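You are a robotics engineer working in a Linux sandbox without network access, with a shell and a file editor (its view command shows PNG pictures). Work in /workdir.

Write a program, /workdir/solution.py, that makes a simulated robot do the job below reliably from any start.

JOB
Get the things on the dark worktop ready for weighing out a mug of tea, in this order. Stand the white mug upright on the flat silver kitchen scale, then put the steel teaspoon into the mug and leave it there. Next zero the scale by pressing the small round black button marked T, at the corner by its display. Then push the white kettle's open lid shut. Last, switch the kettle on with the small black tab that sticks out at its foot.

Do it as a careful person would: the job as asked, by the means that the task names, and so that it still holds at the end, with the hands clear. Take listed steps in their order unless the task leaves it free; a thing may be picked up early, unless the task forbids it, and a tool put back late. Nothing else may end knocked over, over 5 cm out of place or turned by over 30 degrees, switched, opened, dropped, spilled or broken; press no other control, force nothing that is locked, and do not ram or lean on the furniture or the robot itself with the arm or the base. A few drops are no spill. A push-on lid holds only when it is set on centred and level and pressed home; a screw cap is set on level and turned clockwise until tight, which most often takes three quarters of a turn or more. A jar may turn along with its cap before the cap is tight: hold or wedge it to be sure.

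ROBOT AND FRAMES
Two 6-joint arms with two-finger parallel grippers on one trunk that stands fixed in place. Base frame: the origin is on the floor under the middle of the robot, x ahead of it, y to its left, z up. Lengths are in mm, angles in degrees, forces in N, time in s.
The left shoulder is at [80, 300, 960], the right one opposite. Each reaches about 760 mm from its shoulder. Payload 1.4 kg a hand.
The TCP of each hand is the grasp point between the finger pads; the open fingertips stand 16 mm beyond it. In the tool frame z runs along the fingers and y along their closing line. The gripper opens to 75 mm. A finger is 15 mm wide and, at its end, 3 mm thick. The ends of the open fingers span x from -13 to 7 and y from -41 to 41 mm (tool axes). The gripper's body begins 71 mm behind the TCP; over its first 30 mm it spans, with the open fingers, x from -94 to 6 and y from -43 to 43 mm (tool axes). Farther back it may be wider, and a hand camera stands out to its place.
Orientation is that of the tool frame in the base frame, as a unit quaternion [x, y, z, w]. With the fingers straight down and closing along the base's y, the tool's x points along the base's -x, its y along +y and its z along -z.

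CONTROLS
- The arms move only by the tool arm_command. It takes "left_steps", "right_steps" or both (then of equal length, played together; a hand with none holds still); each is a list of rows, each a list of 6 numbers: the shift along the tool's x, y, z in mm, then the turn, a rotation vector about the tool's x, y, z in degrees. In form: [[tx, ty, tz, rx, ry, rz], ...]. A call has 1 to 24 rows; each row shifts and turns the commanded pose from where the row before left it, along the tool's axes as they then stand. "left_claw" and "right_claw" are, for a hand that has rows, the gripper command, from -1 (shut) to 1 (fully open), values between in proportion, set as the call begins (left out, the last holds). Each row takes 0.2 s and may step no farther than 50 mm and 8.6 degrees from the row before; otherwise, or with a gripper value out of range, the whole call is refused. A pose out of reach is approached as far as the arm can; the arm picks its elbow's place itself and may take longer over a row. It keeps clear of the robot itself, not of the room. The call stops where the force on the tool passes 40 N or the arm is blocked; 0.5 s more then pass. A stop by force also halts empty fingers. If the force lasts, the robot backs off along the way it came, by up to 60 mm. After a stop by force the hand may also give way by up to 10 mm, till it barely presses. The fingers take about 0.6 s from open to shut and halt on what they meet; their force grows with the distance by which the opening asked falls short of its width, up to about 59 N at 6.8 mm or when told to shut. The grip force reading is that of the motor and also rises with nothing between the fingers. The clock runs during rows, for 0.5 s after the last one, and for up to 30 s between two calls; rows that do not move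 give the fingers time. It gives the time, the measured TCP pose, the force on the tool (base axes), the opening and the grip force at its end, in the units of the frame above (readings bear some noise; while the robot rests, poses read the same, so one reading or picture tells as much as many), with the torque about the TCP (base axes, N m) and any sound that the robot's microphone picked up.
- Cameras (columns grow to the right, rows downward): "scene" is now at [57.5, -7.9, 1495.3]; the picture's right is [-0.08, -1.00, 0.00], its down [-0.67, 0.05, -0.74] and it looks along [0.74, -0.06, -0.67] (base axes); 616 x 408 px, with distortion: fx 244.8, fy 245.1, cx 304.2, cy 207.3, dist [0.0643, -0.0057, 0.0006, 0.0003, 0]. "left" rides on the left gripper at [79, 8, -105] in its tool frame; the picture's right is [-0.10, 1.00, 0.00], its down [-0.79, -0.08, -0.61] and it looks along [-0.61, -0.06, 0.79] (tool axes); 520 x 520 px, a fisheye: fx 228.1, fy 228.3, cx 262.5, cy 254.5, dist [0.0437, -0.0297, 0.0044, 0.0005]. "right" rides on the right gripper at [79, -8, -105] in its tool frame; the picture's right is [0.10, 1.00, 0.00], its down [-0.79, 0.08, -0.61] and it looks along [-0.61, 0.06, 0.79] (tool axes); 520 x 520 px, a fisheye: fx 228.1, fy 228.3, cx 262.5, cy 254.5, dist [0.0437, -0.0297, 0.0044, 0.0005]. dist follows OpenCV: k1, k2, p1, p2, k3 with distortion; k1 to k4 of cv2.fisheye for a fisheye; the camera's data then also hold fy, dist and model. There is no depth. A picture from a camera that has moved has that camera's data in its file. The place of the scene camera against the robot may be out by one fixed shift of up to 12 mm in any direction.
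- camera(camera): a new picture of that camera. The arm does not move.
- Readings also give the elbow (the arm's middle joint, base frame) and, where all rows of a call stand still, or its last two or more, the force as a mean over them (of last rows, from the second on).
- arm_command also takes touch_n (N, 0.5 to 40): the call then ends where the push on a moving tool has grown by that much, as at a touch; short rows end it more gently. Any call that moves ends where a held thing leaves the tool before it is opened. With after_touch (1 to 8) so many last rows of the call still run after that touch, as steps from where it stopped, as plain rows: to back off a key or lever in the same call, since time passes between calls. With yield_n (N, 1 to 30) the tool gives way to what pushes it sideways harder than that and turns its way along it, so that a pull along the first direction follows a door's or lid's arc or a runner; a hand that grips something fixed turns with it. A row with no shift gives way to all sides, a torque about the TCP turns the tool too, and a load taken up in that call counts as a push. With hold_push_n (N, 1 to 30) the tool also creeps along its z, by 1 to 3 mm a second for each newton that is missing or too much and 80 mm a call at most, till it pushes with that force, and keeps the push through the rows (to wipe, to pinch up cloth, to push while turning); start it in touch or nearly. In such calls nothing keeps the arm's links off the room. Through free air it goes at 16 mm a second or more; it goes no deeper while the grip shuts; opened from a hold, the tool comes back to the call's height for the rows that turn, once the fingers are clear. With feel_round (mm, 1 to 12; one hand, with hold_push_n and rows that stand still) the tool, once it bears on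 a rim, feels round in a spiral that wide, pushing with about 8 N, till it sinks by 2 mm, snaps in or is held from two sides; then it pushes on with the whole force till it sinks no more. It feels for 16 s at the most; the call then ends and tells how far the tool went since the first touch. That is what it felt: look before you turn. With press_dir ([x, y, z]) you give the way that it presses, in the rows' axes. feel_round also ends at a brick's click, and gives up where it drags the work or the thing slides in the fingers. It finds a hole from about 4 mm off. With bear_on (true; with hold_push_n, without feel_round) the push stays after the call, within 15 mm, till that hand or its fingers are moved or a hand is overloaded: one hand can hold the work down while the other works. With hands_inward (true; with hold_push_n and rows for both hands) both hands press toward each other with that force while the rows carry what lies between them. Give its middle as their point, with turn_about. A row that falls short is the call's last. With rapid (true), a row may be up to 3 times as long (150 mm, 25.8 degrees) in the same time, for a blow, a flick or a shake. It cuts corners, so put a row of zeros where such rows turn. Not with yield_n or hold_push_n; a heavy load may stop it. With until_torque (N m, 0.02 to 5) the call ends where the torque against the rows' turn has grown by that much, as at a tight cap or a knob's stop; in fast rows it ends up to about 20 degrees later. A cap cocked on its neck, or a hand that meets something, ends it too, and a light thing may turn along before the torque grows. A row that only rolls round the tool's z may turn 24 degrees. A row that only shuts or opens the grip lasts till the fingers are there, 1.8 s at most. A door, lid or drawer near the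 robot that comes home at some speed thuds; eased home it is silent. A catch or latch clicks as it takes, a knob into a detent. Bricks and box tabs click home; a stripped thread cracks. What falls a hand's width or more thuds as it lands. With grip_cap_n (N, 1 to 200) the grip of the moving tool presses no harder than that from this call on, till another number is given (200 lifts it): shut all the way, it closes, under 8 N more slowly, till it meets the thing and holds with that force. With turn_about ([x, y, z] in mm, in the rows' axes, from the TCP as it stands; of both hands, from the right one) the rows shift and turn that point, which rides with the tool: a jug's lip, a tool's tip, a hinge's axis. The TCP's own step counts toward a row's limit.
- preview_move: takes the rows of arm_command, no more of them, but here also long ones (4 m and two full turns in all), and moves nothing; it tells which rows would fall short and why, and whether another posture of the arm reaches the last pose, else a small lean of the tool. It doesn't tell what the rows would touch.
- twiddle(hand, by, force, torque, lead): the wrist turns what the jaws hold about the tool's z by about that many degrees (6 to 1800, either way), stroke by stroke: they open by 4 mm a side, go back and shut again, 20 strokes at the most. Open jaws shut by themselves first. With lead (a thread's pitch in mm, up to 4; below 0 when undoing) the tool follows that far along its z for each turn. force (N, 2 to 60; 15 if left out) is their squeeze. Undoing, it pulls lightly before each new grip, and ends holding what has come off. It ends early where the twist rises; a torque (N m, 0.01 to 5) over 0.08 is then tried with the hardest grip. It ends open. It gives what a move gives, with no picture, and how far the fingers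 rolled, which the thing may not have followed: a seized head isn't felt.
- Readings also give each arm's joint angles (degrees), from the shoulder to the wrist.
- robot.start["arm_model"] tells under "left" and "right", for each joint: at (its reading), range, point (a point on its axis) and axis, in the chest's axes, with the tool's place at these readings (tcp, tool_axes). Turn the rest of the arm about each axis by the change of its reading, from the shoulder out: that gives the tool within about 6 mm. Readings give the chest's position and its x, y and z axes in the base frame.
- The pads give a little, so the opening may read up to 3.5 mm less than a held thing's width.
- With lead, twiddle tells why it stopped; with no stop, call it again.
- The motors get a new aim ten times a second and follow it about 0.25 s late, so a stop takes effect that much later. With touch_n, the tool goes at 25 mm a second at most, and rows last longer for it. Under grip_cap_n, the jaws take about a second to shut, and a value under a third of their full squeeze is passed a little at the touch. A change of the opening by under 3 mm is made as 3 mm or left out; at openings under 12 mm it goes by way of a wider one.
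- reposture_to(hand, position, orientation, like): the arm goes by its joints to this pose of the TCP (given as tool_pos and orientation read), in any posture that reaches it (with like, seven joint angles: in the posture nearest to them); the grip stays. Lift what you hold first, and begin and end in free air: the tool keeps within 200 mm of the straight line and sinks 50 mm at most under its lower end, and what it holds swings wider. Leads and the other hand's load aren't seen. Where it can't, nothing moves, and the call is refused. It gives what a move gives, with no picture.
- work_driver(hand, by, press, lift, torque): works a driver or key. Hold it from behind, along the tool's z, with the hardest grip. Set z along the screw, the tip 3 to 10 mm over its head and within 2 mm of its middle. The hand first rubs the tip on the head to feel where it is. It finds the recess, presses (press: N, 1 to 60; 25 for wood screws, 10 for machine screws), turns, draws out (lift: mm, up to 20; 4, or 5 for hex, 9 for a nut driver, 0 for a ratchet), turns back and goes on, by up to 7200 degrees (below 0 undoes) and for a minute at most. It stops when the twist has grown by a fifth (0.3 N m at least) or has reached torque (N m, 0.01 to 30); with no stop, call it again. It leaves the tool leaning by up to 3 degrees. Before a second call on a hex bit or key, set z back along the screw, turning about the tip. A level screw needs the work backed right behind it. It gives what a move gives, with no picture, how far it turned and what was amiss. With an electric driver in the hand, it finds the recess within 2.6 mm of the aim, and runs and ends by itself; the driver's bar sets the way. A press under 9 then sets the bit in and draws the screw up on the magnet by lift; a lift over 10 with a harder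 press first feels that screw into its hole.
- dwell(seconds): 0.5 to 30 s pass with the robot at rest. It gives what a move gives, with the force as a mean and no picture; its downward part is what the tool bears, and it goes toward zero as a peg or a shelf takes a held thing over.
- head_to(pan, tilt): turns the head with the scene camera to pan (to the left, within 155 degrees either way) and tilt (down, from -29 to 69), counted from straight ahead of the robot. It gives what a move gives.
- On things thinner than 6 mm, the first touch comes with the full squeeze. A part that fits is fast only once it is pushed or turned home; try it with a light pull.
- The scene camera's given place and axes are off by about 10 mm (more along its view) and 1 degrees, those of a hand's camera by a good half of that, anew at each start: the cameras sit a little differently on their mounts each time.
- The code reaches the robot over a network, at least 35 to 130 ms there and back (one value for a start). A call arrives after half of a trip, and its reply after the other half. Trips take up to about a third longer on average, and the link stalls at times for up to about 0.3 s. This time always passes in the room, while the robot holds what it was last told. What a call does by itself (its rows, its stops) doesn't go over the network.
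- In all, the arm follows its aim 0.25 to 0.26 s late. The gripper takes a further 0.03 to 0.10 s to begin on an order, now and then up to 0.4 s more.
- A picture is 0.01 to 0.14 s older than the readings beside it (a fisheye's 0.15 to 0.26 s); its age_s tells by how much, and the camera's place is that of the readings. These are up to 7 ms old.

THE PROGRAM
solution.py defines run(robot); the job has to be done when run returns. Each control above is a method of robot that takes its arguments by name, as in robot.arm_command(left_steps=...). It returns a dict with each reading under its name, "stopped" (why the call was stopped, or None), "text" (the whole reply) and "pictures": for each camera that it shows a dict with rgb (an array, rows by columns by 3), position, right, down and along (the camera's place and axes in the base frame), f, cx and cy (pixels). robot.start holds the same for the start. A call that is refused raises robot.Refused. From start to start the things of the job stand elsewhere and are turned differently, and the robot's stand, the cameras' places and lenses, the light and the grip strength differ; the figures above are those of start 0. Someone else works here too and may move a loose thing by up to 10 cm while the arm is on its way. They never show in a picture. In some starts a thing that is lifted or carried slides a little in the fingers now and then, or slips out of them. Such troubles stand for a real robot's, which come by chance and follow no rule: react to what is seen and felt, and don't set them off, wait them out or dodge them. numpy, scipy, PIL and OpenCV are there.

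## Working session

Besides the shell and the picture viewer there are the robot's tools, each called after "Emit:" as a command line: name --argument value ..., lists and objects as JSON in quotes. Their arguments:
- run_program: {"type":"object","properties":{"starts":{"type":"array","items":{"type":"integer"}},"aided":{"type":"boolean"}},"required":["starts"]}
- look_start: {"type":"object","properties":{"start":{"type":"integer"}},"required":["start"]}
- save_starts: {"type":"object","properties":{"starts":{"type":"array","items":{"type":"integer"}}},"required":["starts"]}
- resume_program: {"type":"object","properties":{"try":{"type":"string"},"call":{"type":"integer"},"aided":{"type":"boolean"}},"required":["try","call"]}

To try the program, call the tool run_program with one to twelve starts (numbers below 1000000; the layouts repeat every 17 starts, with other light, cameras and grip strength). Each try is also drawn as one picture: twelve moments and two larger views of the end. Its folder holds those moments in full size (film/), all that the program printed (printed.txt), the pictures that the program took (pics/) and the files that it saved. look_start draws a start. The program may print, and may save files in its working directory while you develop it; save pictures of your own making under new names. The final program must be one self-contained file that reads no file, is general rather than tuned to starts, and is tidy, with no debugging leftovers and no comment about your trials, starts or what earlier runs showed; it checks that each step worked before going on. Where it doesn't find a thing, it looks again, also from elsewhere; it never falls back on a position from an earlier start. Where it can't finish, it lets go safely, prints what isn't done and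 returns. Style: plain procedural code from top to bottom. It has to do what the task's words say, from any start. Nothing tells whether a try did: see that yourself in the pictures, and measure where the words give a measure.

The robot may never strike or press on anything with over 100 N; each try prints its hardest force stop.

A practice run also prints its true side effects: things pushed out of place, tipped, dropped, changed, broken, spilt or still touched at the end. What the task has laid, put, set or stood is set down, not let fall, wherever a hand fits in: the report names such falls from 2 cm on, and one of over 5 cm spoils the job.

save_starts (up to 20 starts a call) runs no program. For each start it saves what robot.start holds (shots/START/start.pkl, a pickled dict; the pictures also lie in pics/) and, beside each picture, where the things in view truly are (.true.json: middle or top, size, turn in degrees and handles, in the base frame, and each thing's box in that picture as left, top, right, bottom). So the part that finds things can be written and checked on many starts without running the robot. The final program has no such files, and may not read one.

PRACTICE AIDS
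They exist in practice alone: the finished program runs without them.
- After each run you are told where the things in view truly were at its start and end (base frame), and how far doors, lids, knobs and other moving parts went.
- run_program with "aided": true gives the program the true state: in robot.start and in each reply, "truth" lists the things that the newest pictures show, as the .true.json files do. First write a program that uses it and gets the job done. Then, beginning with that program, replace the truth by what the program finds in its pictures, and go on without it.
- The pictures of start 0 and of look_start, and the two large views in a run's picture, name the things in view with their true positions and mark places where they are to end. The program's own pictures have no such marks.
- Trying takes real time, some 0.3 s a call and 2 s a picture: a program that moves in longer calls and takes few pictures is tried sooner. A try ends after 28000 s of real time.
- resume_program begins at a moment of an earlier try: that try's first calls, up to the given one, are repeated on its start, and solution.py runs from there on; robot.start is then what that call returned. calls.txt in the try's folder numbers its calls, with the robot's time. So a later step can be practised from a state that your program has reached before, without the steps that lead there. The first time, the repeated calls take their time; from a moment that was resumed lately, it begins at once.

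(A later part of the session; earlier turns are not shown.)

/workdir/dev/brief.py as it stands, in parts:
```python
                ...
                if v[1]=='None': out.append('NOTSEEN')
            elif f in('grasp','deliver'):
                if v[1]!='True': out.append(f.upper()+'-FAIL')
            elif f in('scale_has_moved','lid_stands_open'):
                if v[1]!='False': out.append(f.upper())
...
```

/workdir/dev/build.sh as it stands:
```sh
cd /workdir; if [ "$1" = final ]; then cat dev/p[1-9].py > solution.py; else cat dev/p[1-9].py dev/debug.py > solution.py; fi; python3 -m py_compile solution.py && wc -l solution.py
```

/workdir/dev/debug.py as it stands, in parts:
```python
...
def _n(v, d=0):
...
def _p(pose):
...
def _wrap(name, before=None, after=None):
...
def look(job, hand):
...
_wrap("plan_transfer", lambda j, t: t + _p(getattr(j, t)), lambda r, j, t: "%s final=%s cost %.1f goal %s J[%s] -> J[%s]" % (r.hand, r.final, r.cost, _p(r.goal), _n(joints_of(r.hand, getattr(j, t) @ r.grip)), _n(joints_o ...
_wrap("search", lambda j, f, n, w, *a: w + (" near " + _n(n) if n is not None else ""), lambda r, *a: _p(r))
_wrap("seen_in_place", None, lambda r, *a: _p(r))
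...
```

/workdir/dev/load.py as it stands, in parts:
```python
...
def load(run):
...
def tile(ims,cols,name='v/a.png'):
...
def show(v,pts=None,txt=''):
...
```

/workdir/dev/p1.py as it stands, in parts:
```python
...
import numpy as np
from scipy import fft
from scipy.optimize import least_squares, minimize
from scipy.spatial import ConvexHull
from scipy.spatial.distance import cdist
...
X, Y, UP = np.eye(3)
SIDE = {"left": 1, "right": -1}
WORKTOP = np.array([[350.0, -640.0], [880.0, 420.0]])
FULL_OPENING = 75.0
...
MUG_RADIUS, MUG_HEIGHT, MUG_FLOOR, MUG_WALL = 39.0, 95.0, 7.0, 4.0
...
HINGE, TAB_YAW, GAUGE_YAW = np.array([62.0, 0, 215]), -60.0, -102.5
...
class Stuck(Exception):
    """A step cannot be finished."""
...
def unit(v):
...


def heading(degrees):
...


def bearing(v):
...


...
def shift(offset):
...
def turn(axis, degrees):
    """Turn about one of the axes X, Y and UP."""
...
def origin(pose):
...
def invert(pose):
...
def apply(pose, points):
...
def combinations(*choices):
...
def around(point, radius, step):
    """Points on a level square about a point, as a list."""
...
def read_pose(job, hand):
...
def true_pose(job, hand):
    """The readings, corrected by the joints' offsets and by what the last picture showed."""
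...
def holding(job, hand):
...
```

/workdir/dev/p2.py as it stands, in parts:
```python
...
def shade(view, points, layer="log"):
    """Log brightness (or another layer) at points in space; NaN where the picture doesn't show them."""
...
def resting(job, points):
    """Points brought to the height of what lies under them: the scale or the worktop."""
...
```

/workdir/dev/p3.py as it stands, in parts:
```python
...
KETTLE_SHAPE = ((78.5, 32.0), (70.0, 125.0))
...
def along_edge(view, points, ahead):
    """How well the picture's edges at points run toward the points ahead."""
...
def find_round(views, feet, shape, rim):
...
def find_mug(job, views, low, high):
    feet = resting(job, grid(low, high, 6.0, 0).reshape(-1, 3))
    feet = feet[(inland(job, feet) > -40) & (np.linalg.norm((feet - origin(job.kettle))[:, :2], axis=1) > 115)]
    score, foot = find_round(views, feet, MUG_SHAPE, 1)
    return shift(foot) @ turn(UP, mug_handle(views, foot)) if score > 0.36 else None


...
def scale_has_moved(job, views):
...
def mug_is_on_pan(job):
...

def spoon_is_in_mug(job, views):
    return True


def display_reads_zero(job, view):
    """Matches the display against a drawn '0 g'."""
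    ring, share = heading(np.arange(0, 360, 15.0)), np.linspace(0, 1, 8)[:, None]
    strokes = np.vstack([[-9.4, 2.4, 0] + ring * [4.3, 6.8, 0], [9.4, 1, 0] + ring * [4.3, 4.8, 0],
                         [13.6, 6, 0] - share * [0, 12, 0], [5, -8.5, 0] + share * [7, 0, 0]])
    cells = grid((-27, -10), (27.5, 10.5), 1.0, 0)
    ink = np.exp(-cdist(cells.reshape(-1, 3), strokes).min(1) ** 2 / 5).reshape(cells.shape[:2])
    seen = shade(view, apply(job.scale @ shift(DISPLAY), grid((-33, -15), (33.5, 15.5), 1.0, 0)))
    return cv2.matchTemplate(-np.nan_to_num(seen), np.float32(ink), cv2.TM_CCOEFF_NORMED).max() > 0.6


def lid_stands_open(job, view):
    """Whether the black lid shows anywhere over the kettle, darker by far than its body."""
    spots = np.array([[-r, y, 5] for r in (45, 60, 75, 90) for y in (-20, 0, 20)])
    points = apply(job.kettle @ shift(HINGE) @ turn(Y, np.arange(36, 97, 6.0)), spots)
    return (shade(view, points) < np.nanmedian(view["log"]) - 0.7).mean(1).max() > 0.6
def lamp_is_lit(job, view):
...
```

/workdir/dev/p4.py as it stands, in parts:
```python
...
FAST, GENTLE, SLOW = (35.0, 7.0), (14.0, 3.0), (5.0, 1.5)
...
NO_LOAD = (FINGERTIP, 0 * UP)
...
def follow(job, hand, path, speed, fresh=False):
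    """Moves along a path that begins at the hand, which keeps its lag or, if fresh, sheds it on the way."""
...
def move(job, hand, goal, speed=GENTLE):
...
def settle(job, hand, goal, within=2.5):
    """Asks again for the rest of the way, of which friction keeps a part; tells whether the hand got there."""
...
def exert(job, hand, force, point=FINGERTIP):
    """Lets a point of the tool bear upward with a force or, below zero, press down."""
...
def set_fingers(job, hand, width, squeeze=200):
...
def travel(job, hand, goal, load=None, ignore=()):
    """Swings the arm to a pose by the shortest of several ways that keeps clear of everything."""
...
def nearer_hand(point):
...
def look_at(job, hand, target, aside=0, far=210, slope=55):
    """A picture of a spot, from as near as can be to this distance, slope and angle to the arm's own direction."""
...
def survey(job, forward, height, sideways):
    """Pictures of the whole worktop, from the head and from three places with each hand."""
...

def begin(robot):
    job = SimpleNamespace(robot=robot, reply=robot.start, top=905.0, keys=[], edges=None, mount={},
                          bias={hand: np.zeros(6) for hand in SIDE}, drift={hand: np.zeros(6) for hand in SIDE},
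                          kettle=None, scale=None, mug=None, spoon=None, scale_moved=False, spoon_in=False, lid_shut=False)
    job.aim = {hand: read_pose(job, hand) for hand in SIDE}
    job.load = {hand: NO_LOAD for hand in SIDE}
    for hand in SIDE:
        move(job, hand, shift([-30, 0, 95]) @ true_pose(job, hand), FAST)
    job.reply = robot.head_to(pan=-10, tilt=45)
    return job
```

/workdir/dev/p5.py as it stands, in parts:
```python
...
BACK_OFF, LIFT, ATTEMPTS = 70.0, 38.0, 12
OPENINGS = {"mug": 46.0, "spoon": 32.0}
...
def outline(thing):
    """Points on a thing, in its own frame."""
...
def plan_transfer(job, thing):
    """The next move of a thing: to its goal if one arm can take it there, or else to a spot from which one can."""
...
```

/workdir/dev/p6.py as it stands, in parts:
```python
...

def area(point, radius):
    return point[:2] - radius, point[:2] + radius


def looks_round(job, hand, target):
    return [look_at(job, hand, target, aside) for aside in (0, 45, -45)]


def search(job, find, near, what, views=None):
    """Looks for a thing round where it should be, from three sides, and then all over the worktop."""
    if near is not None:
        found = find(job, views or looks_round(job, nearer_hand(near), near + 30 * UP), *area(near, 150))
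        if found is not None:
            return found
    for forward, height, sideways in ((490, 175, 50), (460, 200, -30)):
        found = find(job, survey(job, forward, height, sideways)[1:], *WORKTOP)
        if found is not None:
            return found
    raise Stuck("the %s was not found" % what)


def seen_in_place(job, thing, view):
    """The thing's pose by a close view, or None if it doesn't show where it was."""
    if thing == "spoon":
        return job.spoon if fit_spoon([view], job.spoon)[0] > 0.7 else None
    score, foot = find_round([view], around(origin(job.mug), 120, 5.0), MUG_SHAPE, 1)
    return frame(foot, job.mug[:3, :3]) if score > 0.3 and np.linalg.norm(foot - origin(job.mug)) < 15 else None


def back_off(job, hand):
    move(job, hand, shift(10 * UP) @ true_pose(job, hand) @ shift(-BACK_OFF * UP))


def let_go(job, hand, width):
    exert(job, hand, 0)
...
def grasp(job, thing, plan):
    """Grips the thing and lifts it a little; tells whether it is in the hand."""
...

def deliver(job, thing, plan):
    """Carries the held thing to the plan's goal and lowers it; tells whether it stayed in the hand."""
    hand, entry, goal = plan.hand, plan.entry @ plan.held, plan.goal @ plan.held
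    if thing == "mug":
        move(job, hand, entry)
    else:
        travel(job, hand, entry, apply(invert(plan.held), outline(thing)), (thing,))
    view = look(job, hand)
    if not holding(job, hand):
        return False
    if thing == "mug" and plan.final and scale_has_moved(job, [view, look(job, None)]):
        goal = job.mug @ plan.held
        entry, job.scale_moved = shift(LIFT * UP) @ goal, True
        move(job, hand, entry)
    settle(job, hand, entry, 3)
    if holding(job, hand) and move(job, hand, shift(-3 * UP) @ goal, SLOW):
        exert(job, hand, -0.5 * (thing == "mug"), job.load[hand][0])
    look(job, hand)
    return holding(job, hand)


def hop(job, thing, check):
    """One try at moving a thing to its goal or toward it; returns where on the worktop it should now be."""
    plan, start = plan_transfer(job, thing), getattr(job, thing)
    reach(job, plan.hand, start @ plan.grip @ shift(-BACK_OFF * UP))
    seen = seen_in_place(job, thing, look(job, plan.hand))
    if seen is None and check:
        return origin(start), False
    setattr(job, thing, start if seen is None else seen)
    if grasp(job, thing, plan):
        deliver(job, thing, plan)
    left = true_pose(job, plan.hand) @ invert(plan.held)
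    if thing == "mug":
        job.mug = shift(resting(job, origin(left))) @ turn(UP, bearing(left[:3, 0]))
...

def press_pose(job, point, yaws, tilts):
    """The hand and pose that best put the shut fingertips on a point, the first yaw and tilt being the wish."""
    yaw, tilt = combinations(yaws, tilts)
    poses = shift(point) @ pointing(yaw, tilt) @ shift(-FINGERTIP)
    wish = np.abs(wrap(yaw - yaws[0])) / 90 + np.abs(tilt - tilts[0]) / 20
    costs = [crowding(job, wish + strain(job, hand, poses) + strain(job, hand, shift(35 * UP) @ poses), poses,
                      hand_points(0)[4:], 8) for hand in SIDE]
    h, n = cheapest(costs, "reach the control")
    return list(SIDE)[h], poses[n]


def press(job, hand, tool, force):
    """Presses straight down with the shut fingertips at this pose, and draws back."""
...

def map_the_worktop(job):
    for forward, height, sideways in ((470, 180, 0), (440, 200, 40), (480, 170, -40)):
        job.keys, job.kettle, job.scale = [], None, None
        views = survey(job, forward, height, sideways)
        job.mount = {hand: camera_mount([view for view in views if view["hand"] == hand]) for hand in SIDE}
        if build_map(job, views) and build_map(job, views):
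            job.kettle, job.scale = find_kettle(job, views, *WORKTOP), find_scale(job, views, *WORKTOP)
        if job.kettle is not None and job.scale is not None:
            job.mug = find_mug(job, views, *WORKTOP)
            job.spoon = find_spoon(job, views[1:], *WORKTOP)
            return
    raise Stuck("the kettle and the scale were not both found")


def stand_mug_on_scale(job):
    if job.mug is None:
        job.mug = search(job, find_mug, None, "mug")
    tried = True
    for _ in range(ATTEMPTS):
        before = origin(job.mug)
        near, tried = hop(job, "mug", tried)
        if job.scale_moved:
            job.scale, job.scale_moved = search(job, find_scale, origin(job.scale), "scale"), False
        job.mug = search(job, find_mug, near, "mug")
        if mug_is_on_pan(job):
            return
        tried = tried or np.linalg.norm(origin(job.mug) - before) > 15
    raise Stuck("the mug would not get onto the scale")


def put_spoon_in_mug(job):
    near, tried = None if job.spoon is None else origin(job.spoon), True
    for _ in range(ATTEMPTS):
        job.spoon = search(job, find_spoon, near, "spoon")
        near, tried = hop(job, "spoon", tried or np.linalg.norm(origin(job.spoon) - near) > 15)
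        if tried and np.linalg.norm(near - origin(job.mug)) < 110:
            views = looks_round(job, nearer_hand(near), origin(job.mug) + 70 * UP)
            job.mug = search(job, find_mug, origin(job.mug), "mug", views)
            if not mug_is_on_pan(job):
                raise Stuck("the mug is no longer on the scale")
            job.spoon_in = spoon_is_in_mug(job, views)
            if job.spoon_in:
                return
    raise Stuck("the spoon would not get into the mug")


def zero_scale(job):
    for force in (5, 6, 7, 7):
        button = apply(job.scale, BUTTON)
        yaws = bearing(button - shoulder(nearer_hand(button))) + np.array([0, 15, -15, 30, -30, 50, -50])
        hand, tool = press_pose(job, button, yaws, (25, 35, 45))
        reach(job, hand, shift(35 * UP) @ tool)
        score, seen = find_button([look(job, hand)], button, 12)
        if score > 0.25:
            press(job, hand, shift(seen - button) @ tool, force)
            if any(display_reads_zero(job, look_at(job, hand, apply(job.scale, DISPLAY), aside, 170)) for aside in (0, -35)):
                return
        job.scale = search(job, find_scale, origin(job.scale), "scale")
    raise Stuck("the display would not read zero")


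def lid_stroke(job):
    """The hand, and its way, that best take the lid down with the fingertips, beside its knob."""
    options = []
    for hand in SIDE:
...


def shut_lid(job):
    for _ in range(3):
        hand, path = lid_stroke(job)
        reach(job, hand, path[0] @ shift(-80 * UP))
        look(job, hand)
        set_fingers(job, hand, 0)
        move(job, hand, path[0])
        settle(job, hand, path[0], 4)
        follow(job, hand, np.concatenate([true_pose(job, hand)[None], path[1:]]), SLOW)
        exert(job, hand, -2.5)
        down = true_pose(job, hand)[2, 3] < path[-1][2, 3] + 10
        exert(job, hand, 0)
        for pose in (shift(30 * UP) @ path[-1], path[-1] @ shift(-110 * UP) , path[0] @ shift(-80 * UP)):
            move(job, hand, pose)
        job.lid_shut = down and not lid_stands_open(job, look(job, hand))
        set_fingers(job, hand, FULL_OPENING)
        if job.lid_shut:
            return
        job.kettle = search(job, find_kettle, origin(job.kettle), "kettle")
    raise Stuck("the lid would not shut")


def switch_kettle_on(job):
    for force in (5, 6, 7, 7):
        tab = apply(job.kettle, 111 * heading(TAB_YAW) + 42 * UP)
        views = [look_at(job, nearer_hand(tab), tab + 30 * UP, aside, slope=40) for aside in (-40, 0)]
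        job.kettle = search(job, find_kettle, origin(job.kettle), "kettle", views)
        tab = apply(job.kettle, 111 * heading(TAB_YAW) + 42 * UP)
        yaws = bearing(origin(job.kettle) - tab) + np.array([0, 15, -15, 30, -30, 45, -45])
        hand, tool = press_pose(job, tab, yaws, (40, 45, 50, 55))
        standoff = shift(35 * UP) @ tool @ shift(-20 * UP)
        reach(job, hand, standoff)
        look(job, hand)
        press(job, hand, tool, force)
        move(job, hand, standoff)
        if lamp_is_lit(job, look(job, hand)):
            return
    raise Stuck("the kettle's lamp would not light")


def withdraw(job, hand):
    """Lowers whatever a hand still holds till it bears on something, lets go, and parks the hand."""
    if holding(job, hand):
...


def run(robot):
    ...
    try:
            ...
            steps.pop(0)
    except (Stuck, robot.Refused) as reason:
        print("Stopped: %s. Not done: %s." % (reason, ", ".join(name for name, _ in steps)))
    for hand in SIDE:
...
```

```bash
cd /workdir; cat > dev/t2.py <<'EOF'
exec(open('dev/load.py').read())
ims=[]
for r in sorted(glob.glob('runs/012_*')):
  job,V,T=load(r)
  vs=[v for v in V if v['tag']=='shut_lid']
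  for v in vs[:2]:
    k=v['state']['kettle']
    sc,foot=find_round([v],around(origin(k),120,6.0),KETTLE_SHAPE,0)
    print(r,'%.2f'%sc,foot-origin(k), lid_stands_open(job,v))
    ims.append(cv2.resize(show(v,None,r[-2:]),(300,300),interpolation=cv2.INTER_AREA))
tile(ims,4)
EOF
python3 dev/t2.py; grep -n "shut_lid" -A32 runs/012_start52/log.txt | cut -c1-170
```

```text
runs/012_start52 0.35 [130.  -52.5   0. ] True
runs/012_start52 0.28 [128.  -59.5   0. ] False
runs/012_start54 0.35 [114. -40.   0.] True
runs/012_start54 0.28 [117.5 -47.    0. ] False
runs/012_start55 0.40 [128.  -31.5   0. ] True
runs/012_start55 0.42 [130. -38.   0.] False
runs/012_start56 0.33 [114.  -36.5   0. ] True
runs/012_start56 0.34 [130.  -41.5   0. ] False
runs/012_start57 0.33 [115.  -35.5   0. ] True
runs/012_start57 0.34 [114.5 -42.5   0. ] False
runs/012_start58 0.26 [127.5 -39.5   0. ] True
runs/012_start58 0.28 [123.  -47.5   0. ] False
runs/012_start59 0.62 [103.5 -42.    0. ] True
runs/012_start59 0.54 [125. -50.   0.] False
runs/012_start67 0.73 [94. 19.  0.] True
runs/012_start67 0.62 [96. 14.  0.] False
188:shut_lid 
189-  #174 t362 l  tip[304.4 480.4 133.2] F2 lag[-3 1 -1 -0 0 0] w75.1 g0    miss[3 -0 1]
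190-  #175 t366 r  tip[644.0 -283.3 278.2] F-1 lag[3 3 -2 0 -0 0] w75.1 g0    miss[-3 -3 2]
191-  #177 LOOK 32 right drift[0.0 0.0 0.0 0.0 0.0 0.0]
192-  #178 t370 r W0 tip[643.8 -282.2 278.6] F-1 lag[4 2 -3 0 -0 0] w0.0 g38   
193-  #179 t373 r  tip[728.8 -279.8 279.9] F-3 lag[2 -3 -7 0 0 0] w0.0 g38    miss[1 4 4]
194-  #180 t375 r  tip[728.9 -283.2 276.8] F1 lag[1 -3 -7 -0 1 0] w0.0 g38    miss[1 0 0]
195-  #181 t379 r  tip[725.1 -226.4 280.5] F2 lag[3 41 -58 0 0 0] w0.0 g38  heard: click 
196-  #182 t383 r  tip[727.3 -187.7 226.2] F3 lag[-0 2 -4 -0 -0 0] w0.0 g38    miss[1 -5 -3]
197-  #183 t385 r  tip[727.5 -187.0 222.1] F4 lag[-0 2 -0 0 -0 -0] w0.0 g38    EXERT -2.5
198-  #184 t387 r  tip[727.3 -187.0 226.0] F0 lag[0 1 -4 -0 -0 0] w0.0 g37    EXERT 0.0
199-  #185 t389 r  tip[725.4 -184.8 261.3] F-4 lag[1 4 -6 -0 0 0] w0.0 g37    miss[-1 -2 2]
200-  #186 t392 r  tip[621.9 -174.1 217.1] F1 lag[-4 -0 5 0 -1 0] w0.0 g38    miss[5 4 -12]
201-  #187 t396 r  tip[641.7 -279.5 283.0] F-3 lag[2 -1 -1 0 0 0] w0.0 g38    miss[-6 1 7]
202-  #189 LOOK 33 right drift[0.0 0.0 0.0 0.0 0.0 0.0]
203-  lid_stands_open 
204-  = False (0.0s)
205-  #190 t400 r W75 tip[641.8 -279.2 284.6] F-2 lag[1 -2 -3 0 0 0] w75.1 g0   
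206-switch_kettle_on 
207-  #191 t403 r  tip[611.8 -208.2 187.2] F2 lag[-2 0 8 0 -1 0] w75.1 g0    miss[2 -0 -7]
208-  #193 LOOK 34 right drift[-0.5 2.2 -2.0 -0.2 0.2 0.4]
209-  #194 t407 r  tip[621.0 -245.3 181.9] F-0 lag[-0 -2 -1 0 0 0] w75.1 g0    miss[0 2 1]
210-  #196 LOOK 35 right drift[-1.3 2.9 -0.8 -0.2 0.0 0.3]
211-  search kettle near 756 -188 907
212-  = [757 -188 907 yaw -89] (0.1s)
213-  #197 t411 r  tip[648.2 -252.2 95.1] F-3 lag[0 -1 -5 0 0 1] w75.1 g0    miss[-0 1 5]
214-  #199 LOOK 36 right drift[-0.4 1.5 -1.3 -0.2 0.1 0.2]
215-  press 
216-    #200 t416 r W0 tip[648.0 -250.6 94.0] F2 lag[-0 -1 -5 0 0 0] w0.0 g40   
217-    #201 t418 r  tip[661.7 -247.3 56.2] F1 lag[-0 2 -10 0 1 0] w0.0 g39    miss[0 -2 4]
218-    #202 t420 r  tip[661.2 -246.2 49.6] F2 lag[-0 3 -7 0 1 0] w0.0 g40    miss[-0 -1 -3]
219-    #203 t421 r  tip[661.8 -245.1 50.2] F-1 lag[-1 3 -5 0 1 0] w0.0 g39    miss[0 -0 -1]
220-    #204 t424 r  tip[666.7 -244.6 41.6] F3 lag[-6 3 -7 0 1 0] w0.0 g40    miss[5 0 1]
```

View /workdir/v/a.png

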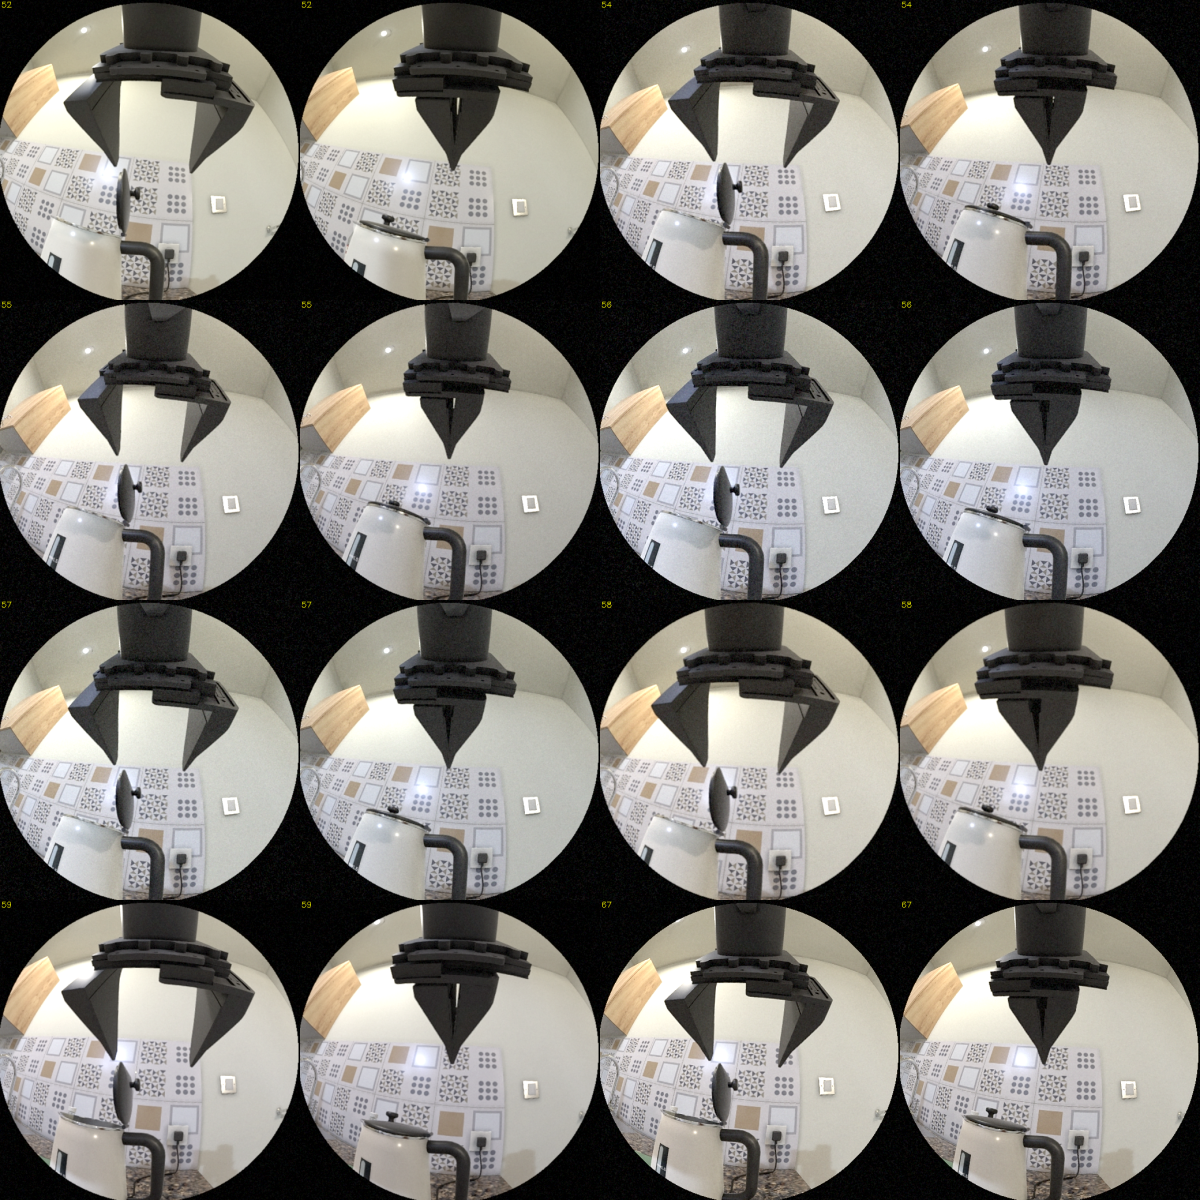

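```bash
cd /workdir; cp -r dev dev_bak_012; python3 - <<'EOF'
import re
def sub(f,a,b):
    s=open(f).read(); assert s.count(a)==1,(f,a,s.count(a)); open(f,'w').write(s.replace(a,b))
sub('dev/p1.py','from scipy import fft\nfrom scipy.optimize import least_squares, minimize\n','from scipy.optimize import least_squares\n')
sub('dev/p3.py','if score > 0.36 else None','if score > 0.26 else None')
sub('dev/p3.py','''def spoon_is_in_mug(job, views):
    return True
''','''def spoon_is_in_mug(job, views):
    """Whether one thin rod, leaning on the rim, shows in the views both against the mug's inside and above it."""
    yaw, reach, lean, askew = combinations(np.arange(0, 360, 3), (26, 29, 32, 35), (0.15, 0.3, 0.45, 0.6), np.linspace(-0.3, 0.3, 5))
    way = (UP + lean[:, None] * heading(yaw) + askew[:, None] * heading(yaw + 90))[:, None]
    rod = reach[:, None, None] * heading(yaw)[:, None] + way * np.linspace(-36, 36, 25)[:, None]
    points = origin(job.mug) + MUG_HEIGHT * UP + rod
    total, count = 0, 6
    for view in views:
        sight = origin(view["place"]) - points
        across = unit(np.cross(way, sight))
        inside = np.linalg.norm(rod - sight * rod[..., 2:] / sight[..., 2:], axis=-1) < MUG_RADIUS - MUG_WALL - 2
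        on, beside = (np.array([shade(view, points + side * across) for side in sides]) for sides in ((-1.5, 0, 1.5), (-6, 6)))
        ridge = np.tanh(np.maximum(beside.min(0) - on.min(0), on.max(0) - beside.max(0)) / 0.2)
        edges = [along_edge(view, points + side * across, points + side * across + way) for side in (2.5, -2.5)]
        parts = np.array([inside, ~inside & (rod[..., 2] > 0)])
        total = total + (parts * np.nan_to_num([ridge, np.minimum(*edges) + np.mean(edges, 0)])).sum(-1)
        count = count + parts.sum(-1)
    return (total / count).sum(0).max() > 0.48
''')
sub('dev/p4.py','''def begin(robot):
    job = SimpleNamespace(robot=robot, reply=robot.start, top=905.0, keys=[], edges=None, mount={},
                          bias={hand: np.zeros(6) for hand in SIDE}, drift={hand: np.zeros(6) for hand in SIDE},
                          kettle=None, scale=None, mug=None, spoon=None, scale_moved=False, spoon_in=False, lid_shut=False)
    job.aim = {hand: read_pose(job, hand) for hand in SIDE}
    job.load = {hand: NO_LOAD for hand in SIDE}
    for hand in SIDE:
        move(job, hand, shift([-30, 0, 95]) @ true_pose(job, hand), FAST)
    job.reply = robot.head_to(pan=-10, tilt=45)
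    return job
''','''def begin(robot):
    """What the program knows; the worktop's height is a first guess, which the map replaces."""
    job = SimpleNamespace(robot=robot, reply=robot.start, top=905.0, keys=[], edges=None, mount={},
                          kettle=None, scale=None, mug=None, spoon=None, scale_moved=False, spoon_in=False, lid_shut=False)
    job.bias = {hand: np.zeros(6) for hand in SIDE}
    job.drift = {hand: np.zeros(6) for hand in SIDE}
    job.aim = {hand: read_pose(job, hand) for hand in SIDE}
    job.load = {hand: NO_LOAD for hand in SIDE}
    return job
''')
s=open('dev/p6.py').read()
def rep(a,b):
    global s
    assert s.count(a)==1,a
    s=s.replace(a,b)
def cut(a,b,new):
    global s
    i,j=s.index(a),s.index(b); s=s[:i]+new+s[j:]
rep('''def area(point, radius):
    return point[:2] - radius, point[:2] + radius


def looks_round(job, hand, target):
    return [look_at(job, hand, target, aside) for aside in (0, 45, -45)]
''','''FINDERS = {"mug": find_mug, "spoon": find_spoon, "scale": find_scale, "kettle": find_kettle}


def looks_round(job, target, asides=(0, 45, -45), **options):
    return [look_at(job, nearer_hand(target), target, aside, **options) for aside in asides]
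''')
cut('def search(','def seen_in_place','''def search(job, thing, near, views=None):
    """Finds a thing anew: round where it should be, from several sides, and failing that all over the worktop."""
    found = None
    if near is not None:
        found = FINDERS[thing](job, views or looks_round(job, near + 30 * UP), near[:2] - 150, near[:2] + 150)
    for stations in ((490, 175, 50), (460, 200, -30)):
        if found is None:
            found = FINDERS[thing](job, survey(job, *stations)[1:], *WORKTOP)
    if found is None:
        raise Stuck("the %s was not found" % thing)
    setattr(job, thing, found)


''')
rep('''def back_off(job, hand):
    move(job, hand, shift(10 * UP) @ true_pose(job, hand) @ shift(-BACK_OFF * UP))


''','''def approach(job, thing):
    """Plans a thing's next move and brings the hand up to it, looking for it anew if it doesn't show there."""
    confirmed = False
    for _ in range(ATTEMPTS):
        plan, start = plan_transfer(job, thing), getattr(job, thing)
        reach(job, plan.hand, start @ plan.grip @ shift(-BACK_OFF * UP))
        seen = seen_in_place(job, thing, look(job, plan.hand))
        if seen is not None or confirmed:
            setattr(job, thing, start if seen is None else seen)
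            return plan
        search(job, thing, origin(start))
        confirmed = np.linalg.norm(origin(getattr(job, thing)) - origin(start)) < 15
    raise Stuck("the %s does not stay where it is seen" % thing)


''')
rep('    back_off(job, hand)\n','    move(job, hand, shift(10 * UP) @ true_pose(job, hand) @ shift(-BACK_OFF * UP))\n')
cut('def deliver(','def press_pose','''def deliver(job, thing, plan):
    """Carries the held thing to the plan's goal and lowers it, unless it slips out on the way."""
    hand, entry, goal = plan.hand, plan.entry @ plan.held, plan.goal @ plan.held
    if thing == "mug":
        move(job, hand, entry)
    else:
        travel(job, hand, entry, apply(invert(plan.held), outline(thing)), (thing,))
    view = look(job, hand)
    if not holding(job, hand):
        return
    if thing == "mug" and plan.final and scale_has_moved(job, [view, look(job, None)]):
        goal = job.mug @ plan.held
        entry, job.scale_moved = shift(LIFT * UP) @ goal, True
        move(job, hand, entry)
    settle(job, hand, entry, 3)
    if holding(job, hand) and move(job, hand, shift(-3 * UP) @ goal, SLOW):
        exert(job, hand, -0.5 * (thing == "mug"), job.load[hand][0])


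def transfer(job, thing):
    """One try at moving a thing to its goal or toward it; returns the spot over which it left the hand."""
    plan = approach(job, thing)
    if grasp(job, thing, plan):
        deliver(job, thing, plan)
    left = true_pose(job, plan.hand) @ invert(plan.held)
    spot = resting(job, origin(left))
    if thing == "mug":
        job.mug = shift(spot) @ turn(UP, bearing(left[:3, 0]))
    let_go(job, plan.hand, OPENINGS[thing])
    return spot


''')
rep('''def map_the_worktop(job):
    for forward, height, sideways in ((470, 180, 0), (440, 200, 40), (480, 170, -40)):
        job.keys, job.kettle, job.scale = [], None, None
        views = survey(job, forward, height, sideways)
''','''def map_the_worktop(job):
    for hand in SIDE:
        move(job, hand, shift([-30, 0, 95]) @ true_pose(job, hand), FAST)
    job.reply = job.robot.head_to(pan=-10, tilt=45)
    for stations in ((470, 180, 0), (440, 200, 40), (480, 170, -40)):
        job.keys, job.kettle, job.scale = [], None, None
        views = survey(job, *stations)
''')
cut('def stand_mug_on_scale','def zero_scale','''def stand_mug_on_scale(job):
    if job.mug is None:
        search(job, "mug", None)
    for _ in range(ATTEMPTS):
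        spot = transfer(job, "mug")
        if job.scale_moved:
            job.scale_moved = False
            search(job, "scale", origin(job.scale))
        search(job, "mug", spot)
        if mug_is_on_pan(job):
            return
    raise Stuck("the mug would not get onto the scale")


def put_spoon_in_mug(job):
    spot = None if job.spoon is None else origin(job.spoon)
    for _ in range(ATTEMPTS):
        search(job, "spoon", spot)
        spot = transfer(job, "spoon")
        if np.linalg.norm(spot - origin(job.mug)) > 90:
            continue
        for asides in ((0, 45, -45), (-25, 10, 30)):
            views = looks_round(job, origin(job.mug) + 70 * UP, asides)
            search(job, "mug", origin(job.mug), views)
            if not mug_is_on_pan(job):
                raise Stuck("the mug is no longer on the scale")
            job.spoon_in = spoon_is_in_mug(job, views)
            if job.spoon_in:
                return
    raise Stuck("the spoon would not get into the mug")


''')
rep('''        job.scale = search(job, find_scale, origin(job.scale), "scale")
    raise''','''        search(job, "scale", origin(job.scale))
    raise''')
rep('''def lid_stroke(job):''','''def switch_tab(job):
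    return apply(job.kettle, 111 * heading(TAB_YAW) + 42 * UP)


def look_at_kettle(job):
    search(job, "kettle", origin(job.kettle), looks_round(job, switch_tab(job) + 30 * UP, (-40, 0), slope=40))


def lid_stroke(job):''')
cut('def shut_lid','def withdraw','''def shut_lid(job):
    for attempt in range(4):
        look_at_kettle(job)
        hand, path = lid_stroke(job)
        standoff = path[0] @ shift(-80 * UP)
        reach(job, hand, standoff)
        if attempt == 0 and not lid_stands_open(job, look(job, hand)):
            continue
        set_fingers(job, hand, 0)
        move(job, hand, path[0])
        settle(job, hand, path[0], 4)
        follow(job, hand, np.concatenate([true_pose(job, hand)[None], path[1:]]), SLOW)
        exert(job, hand, -2.5)
        down = true_pose(job, hand)[2, 3] < path[-1][2, 3] + 10
        exert(job, hand, 0)
        for pose in (shift(30 * UP) @ path[-1], path[-1] @ shift(-110 * UP), standoff):
            move(job, hand, pose)
        job.lid_shut = down and not lid_stands_open(job, look(job, hand))
        set_fingers(job, hand, FULL_OPENING)
        if job.lid_shut:
            return
    raise Stuck("the lid would not shut")


def switch_kettle_on(job):
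    for force in (5, 6, 7, 7):
        look_at_kettle(job)
        tab = switch_tab(job)
        yaws = bearing(origin(job.kettle) - tab) + np.array([0, 15, -15, 30, -30, 45, -45])
        hand, tool = press_pose(job, tab, yaws, (40, 45, 50, 55))
        standoff = shift(35 * UP) @ tool @ shift(-20 * UP)
        reach(job, hand, standoff)
        look(job, hand)
        press(job, hand, tool, force)
        move(job, hand, standoff)
        if lamp_is_lit(job, look(job, hand)) or lamp_is_lit(job, look_at(job, hand, tab, far=170, slope=40)):
            return
    raise Stuck("the kettle's lamp would not light")


''')
rep('''    except (Stuck, robot.Refused) as reason:
        print("Stopped''','''    except (Stuck, ValueError, robot.Refused) as reason:
        print("Stopped''')
open('dev/p6.py','w').write(s)
sub('dev/debug.py','''_wrap("search", lambda j, f, n, w, *a: w + (" near " + _n(n) if n is not None else ""), lambda r, *a: _p(r))''','''_wrap("search", lambda j, w, n, *a: w + (" near " + _n(n) if n is not None else ""), lambda r, j, w, *a: _p(getattr(j, w)))''')
sub('dev/brief.py',"elif f in('grasp','deliver'):","elif f in('grasp',):")
sub('dev/brief.py',"elif f in('scale_has_moved','lid_stands_open'):","elif f=='lid_stands_open': out.append('lid:'+v[1][0])\n            elif f in('scale_has_moved',):")
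EOF
sh dev/build.sh
cat > dev/t.py <<'EOF'
exec(open('dev/load.py').read())
for r in sorted(glob.glob('runs/012_*')):
  job,V,T=load(r)
  pos=[v for v in V if v['tag']=='put_spoon_in_mug'][-3:]
  neg=[v for v in V if v['tag']=='stand_mug_on_scale/search'][-3:]
  print(r,spoon_is_in_mug(job,pos),spoon_is_in_mug(job,neg))
EOF
python3 dev/t.py
```

```text
1367 solution.py
runs/012_start52 True False
runs/012_start54 True False
runs/012_start55 True False
runs/012_start56 True False
runs/012_start57 True False
runs/012_start58 True False
runs/012_start59 True False
runs/012_start67 True False
```

```bash
cd /workdir; python3 - <<'EOF'
s=open('dev/p6.py').read()
a='''        for asides in ((0, 45, -45), (-25, 10, 30)):
'''
s=s.replace(a,'        job.spoon_in = True\n'+a)
s=s.replace('''            job.spoon_in = spoon_is_in_mug(job, views)
            if job.spoon_in:
                return
''','''            if spoon_is_in_mug(job, views):
                return
        job.spoon_in = False
''')
open('dev/p6.py','w').write(s)
EOF
sh dev/build.sh
```

```text
1368 solution.py
```

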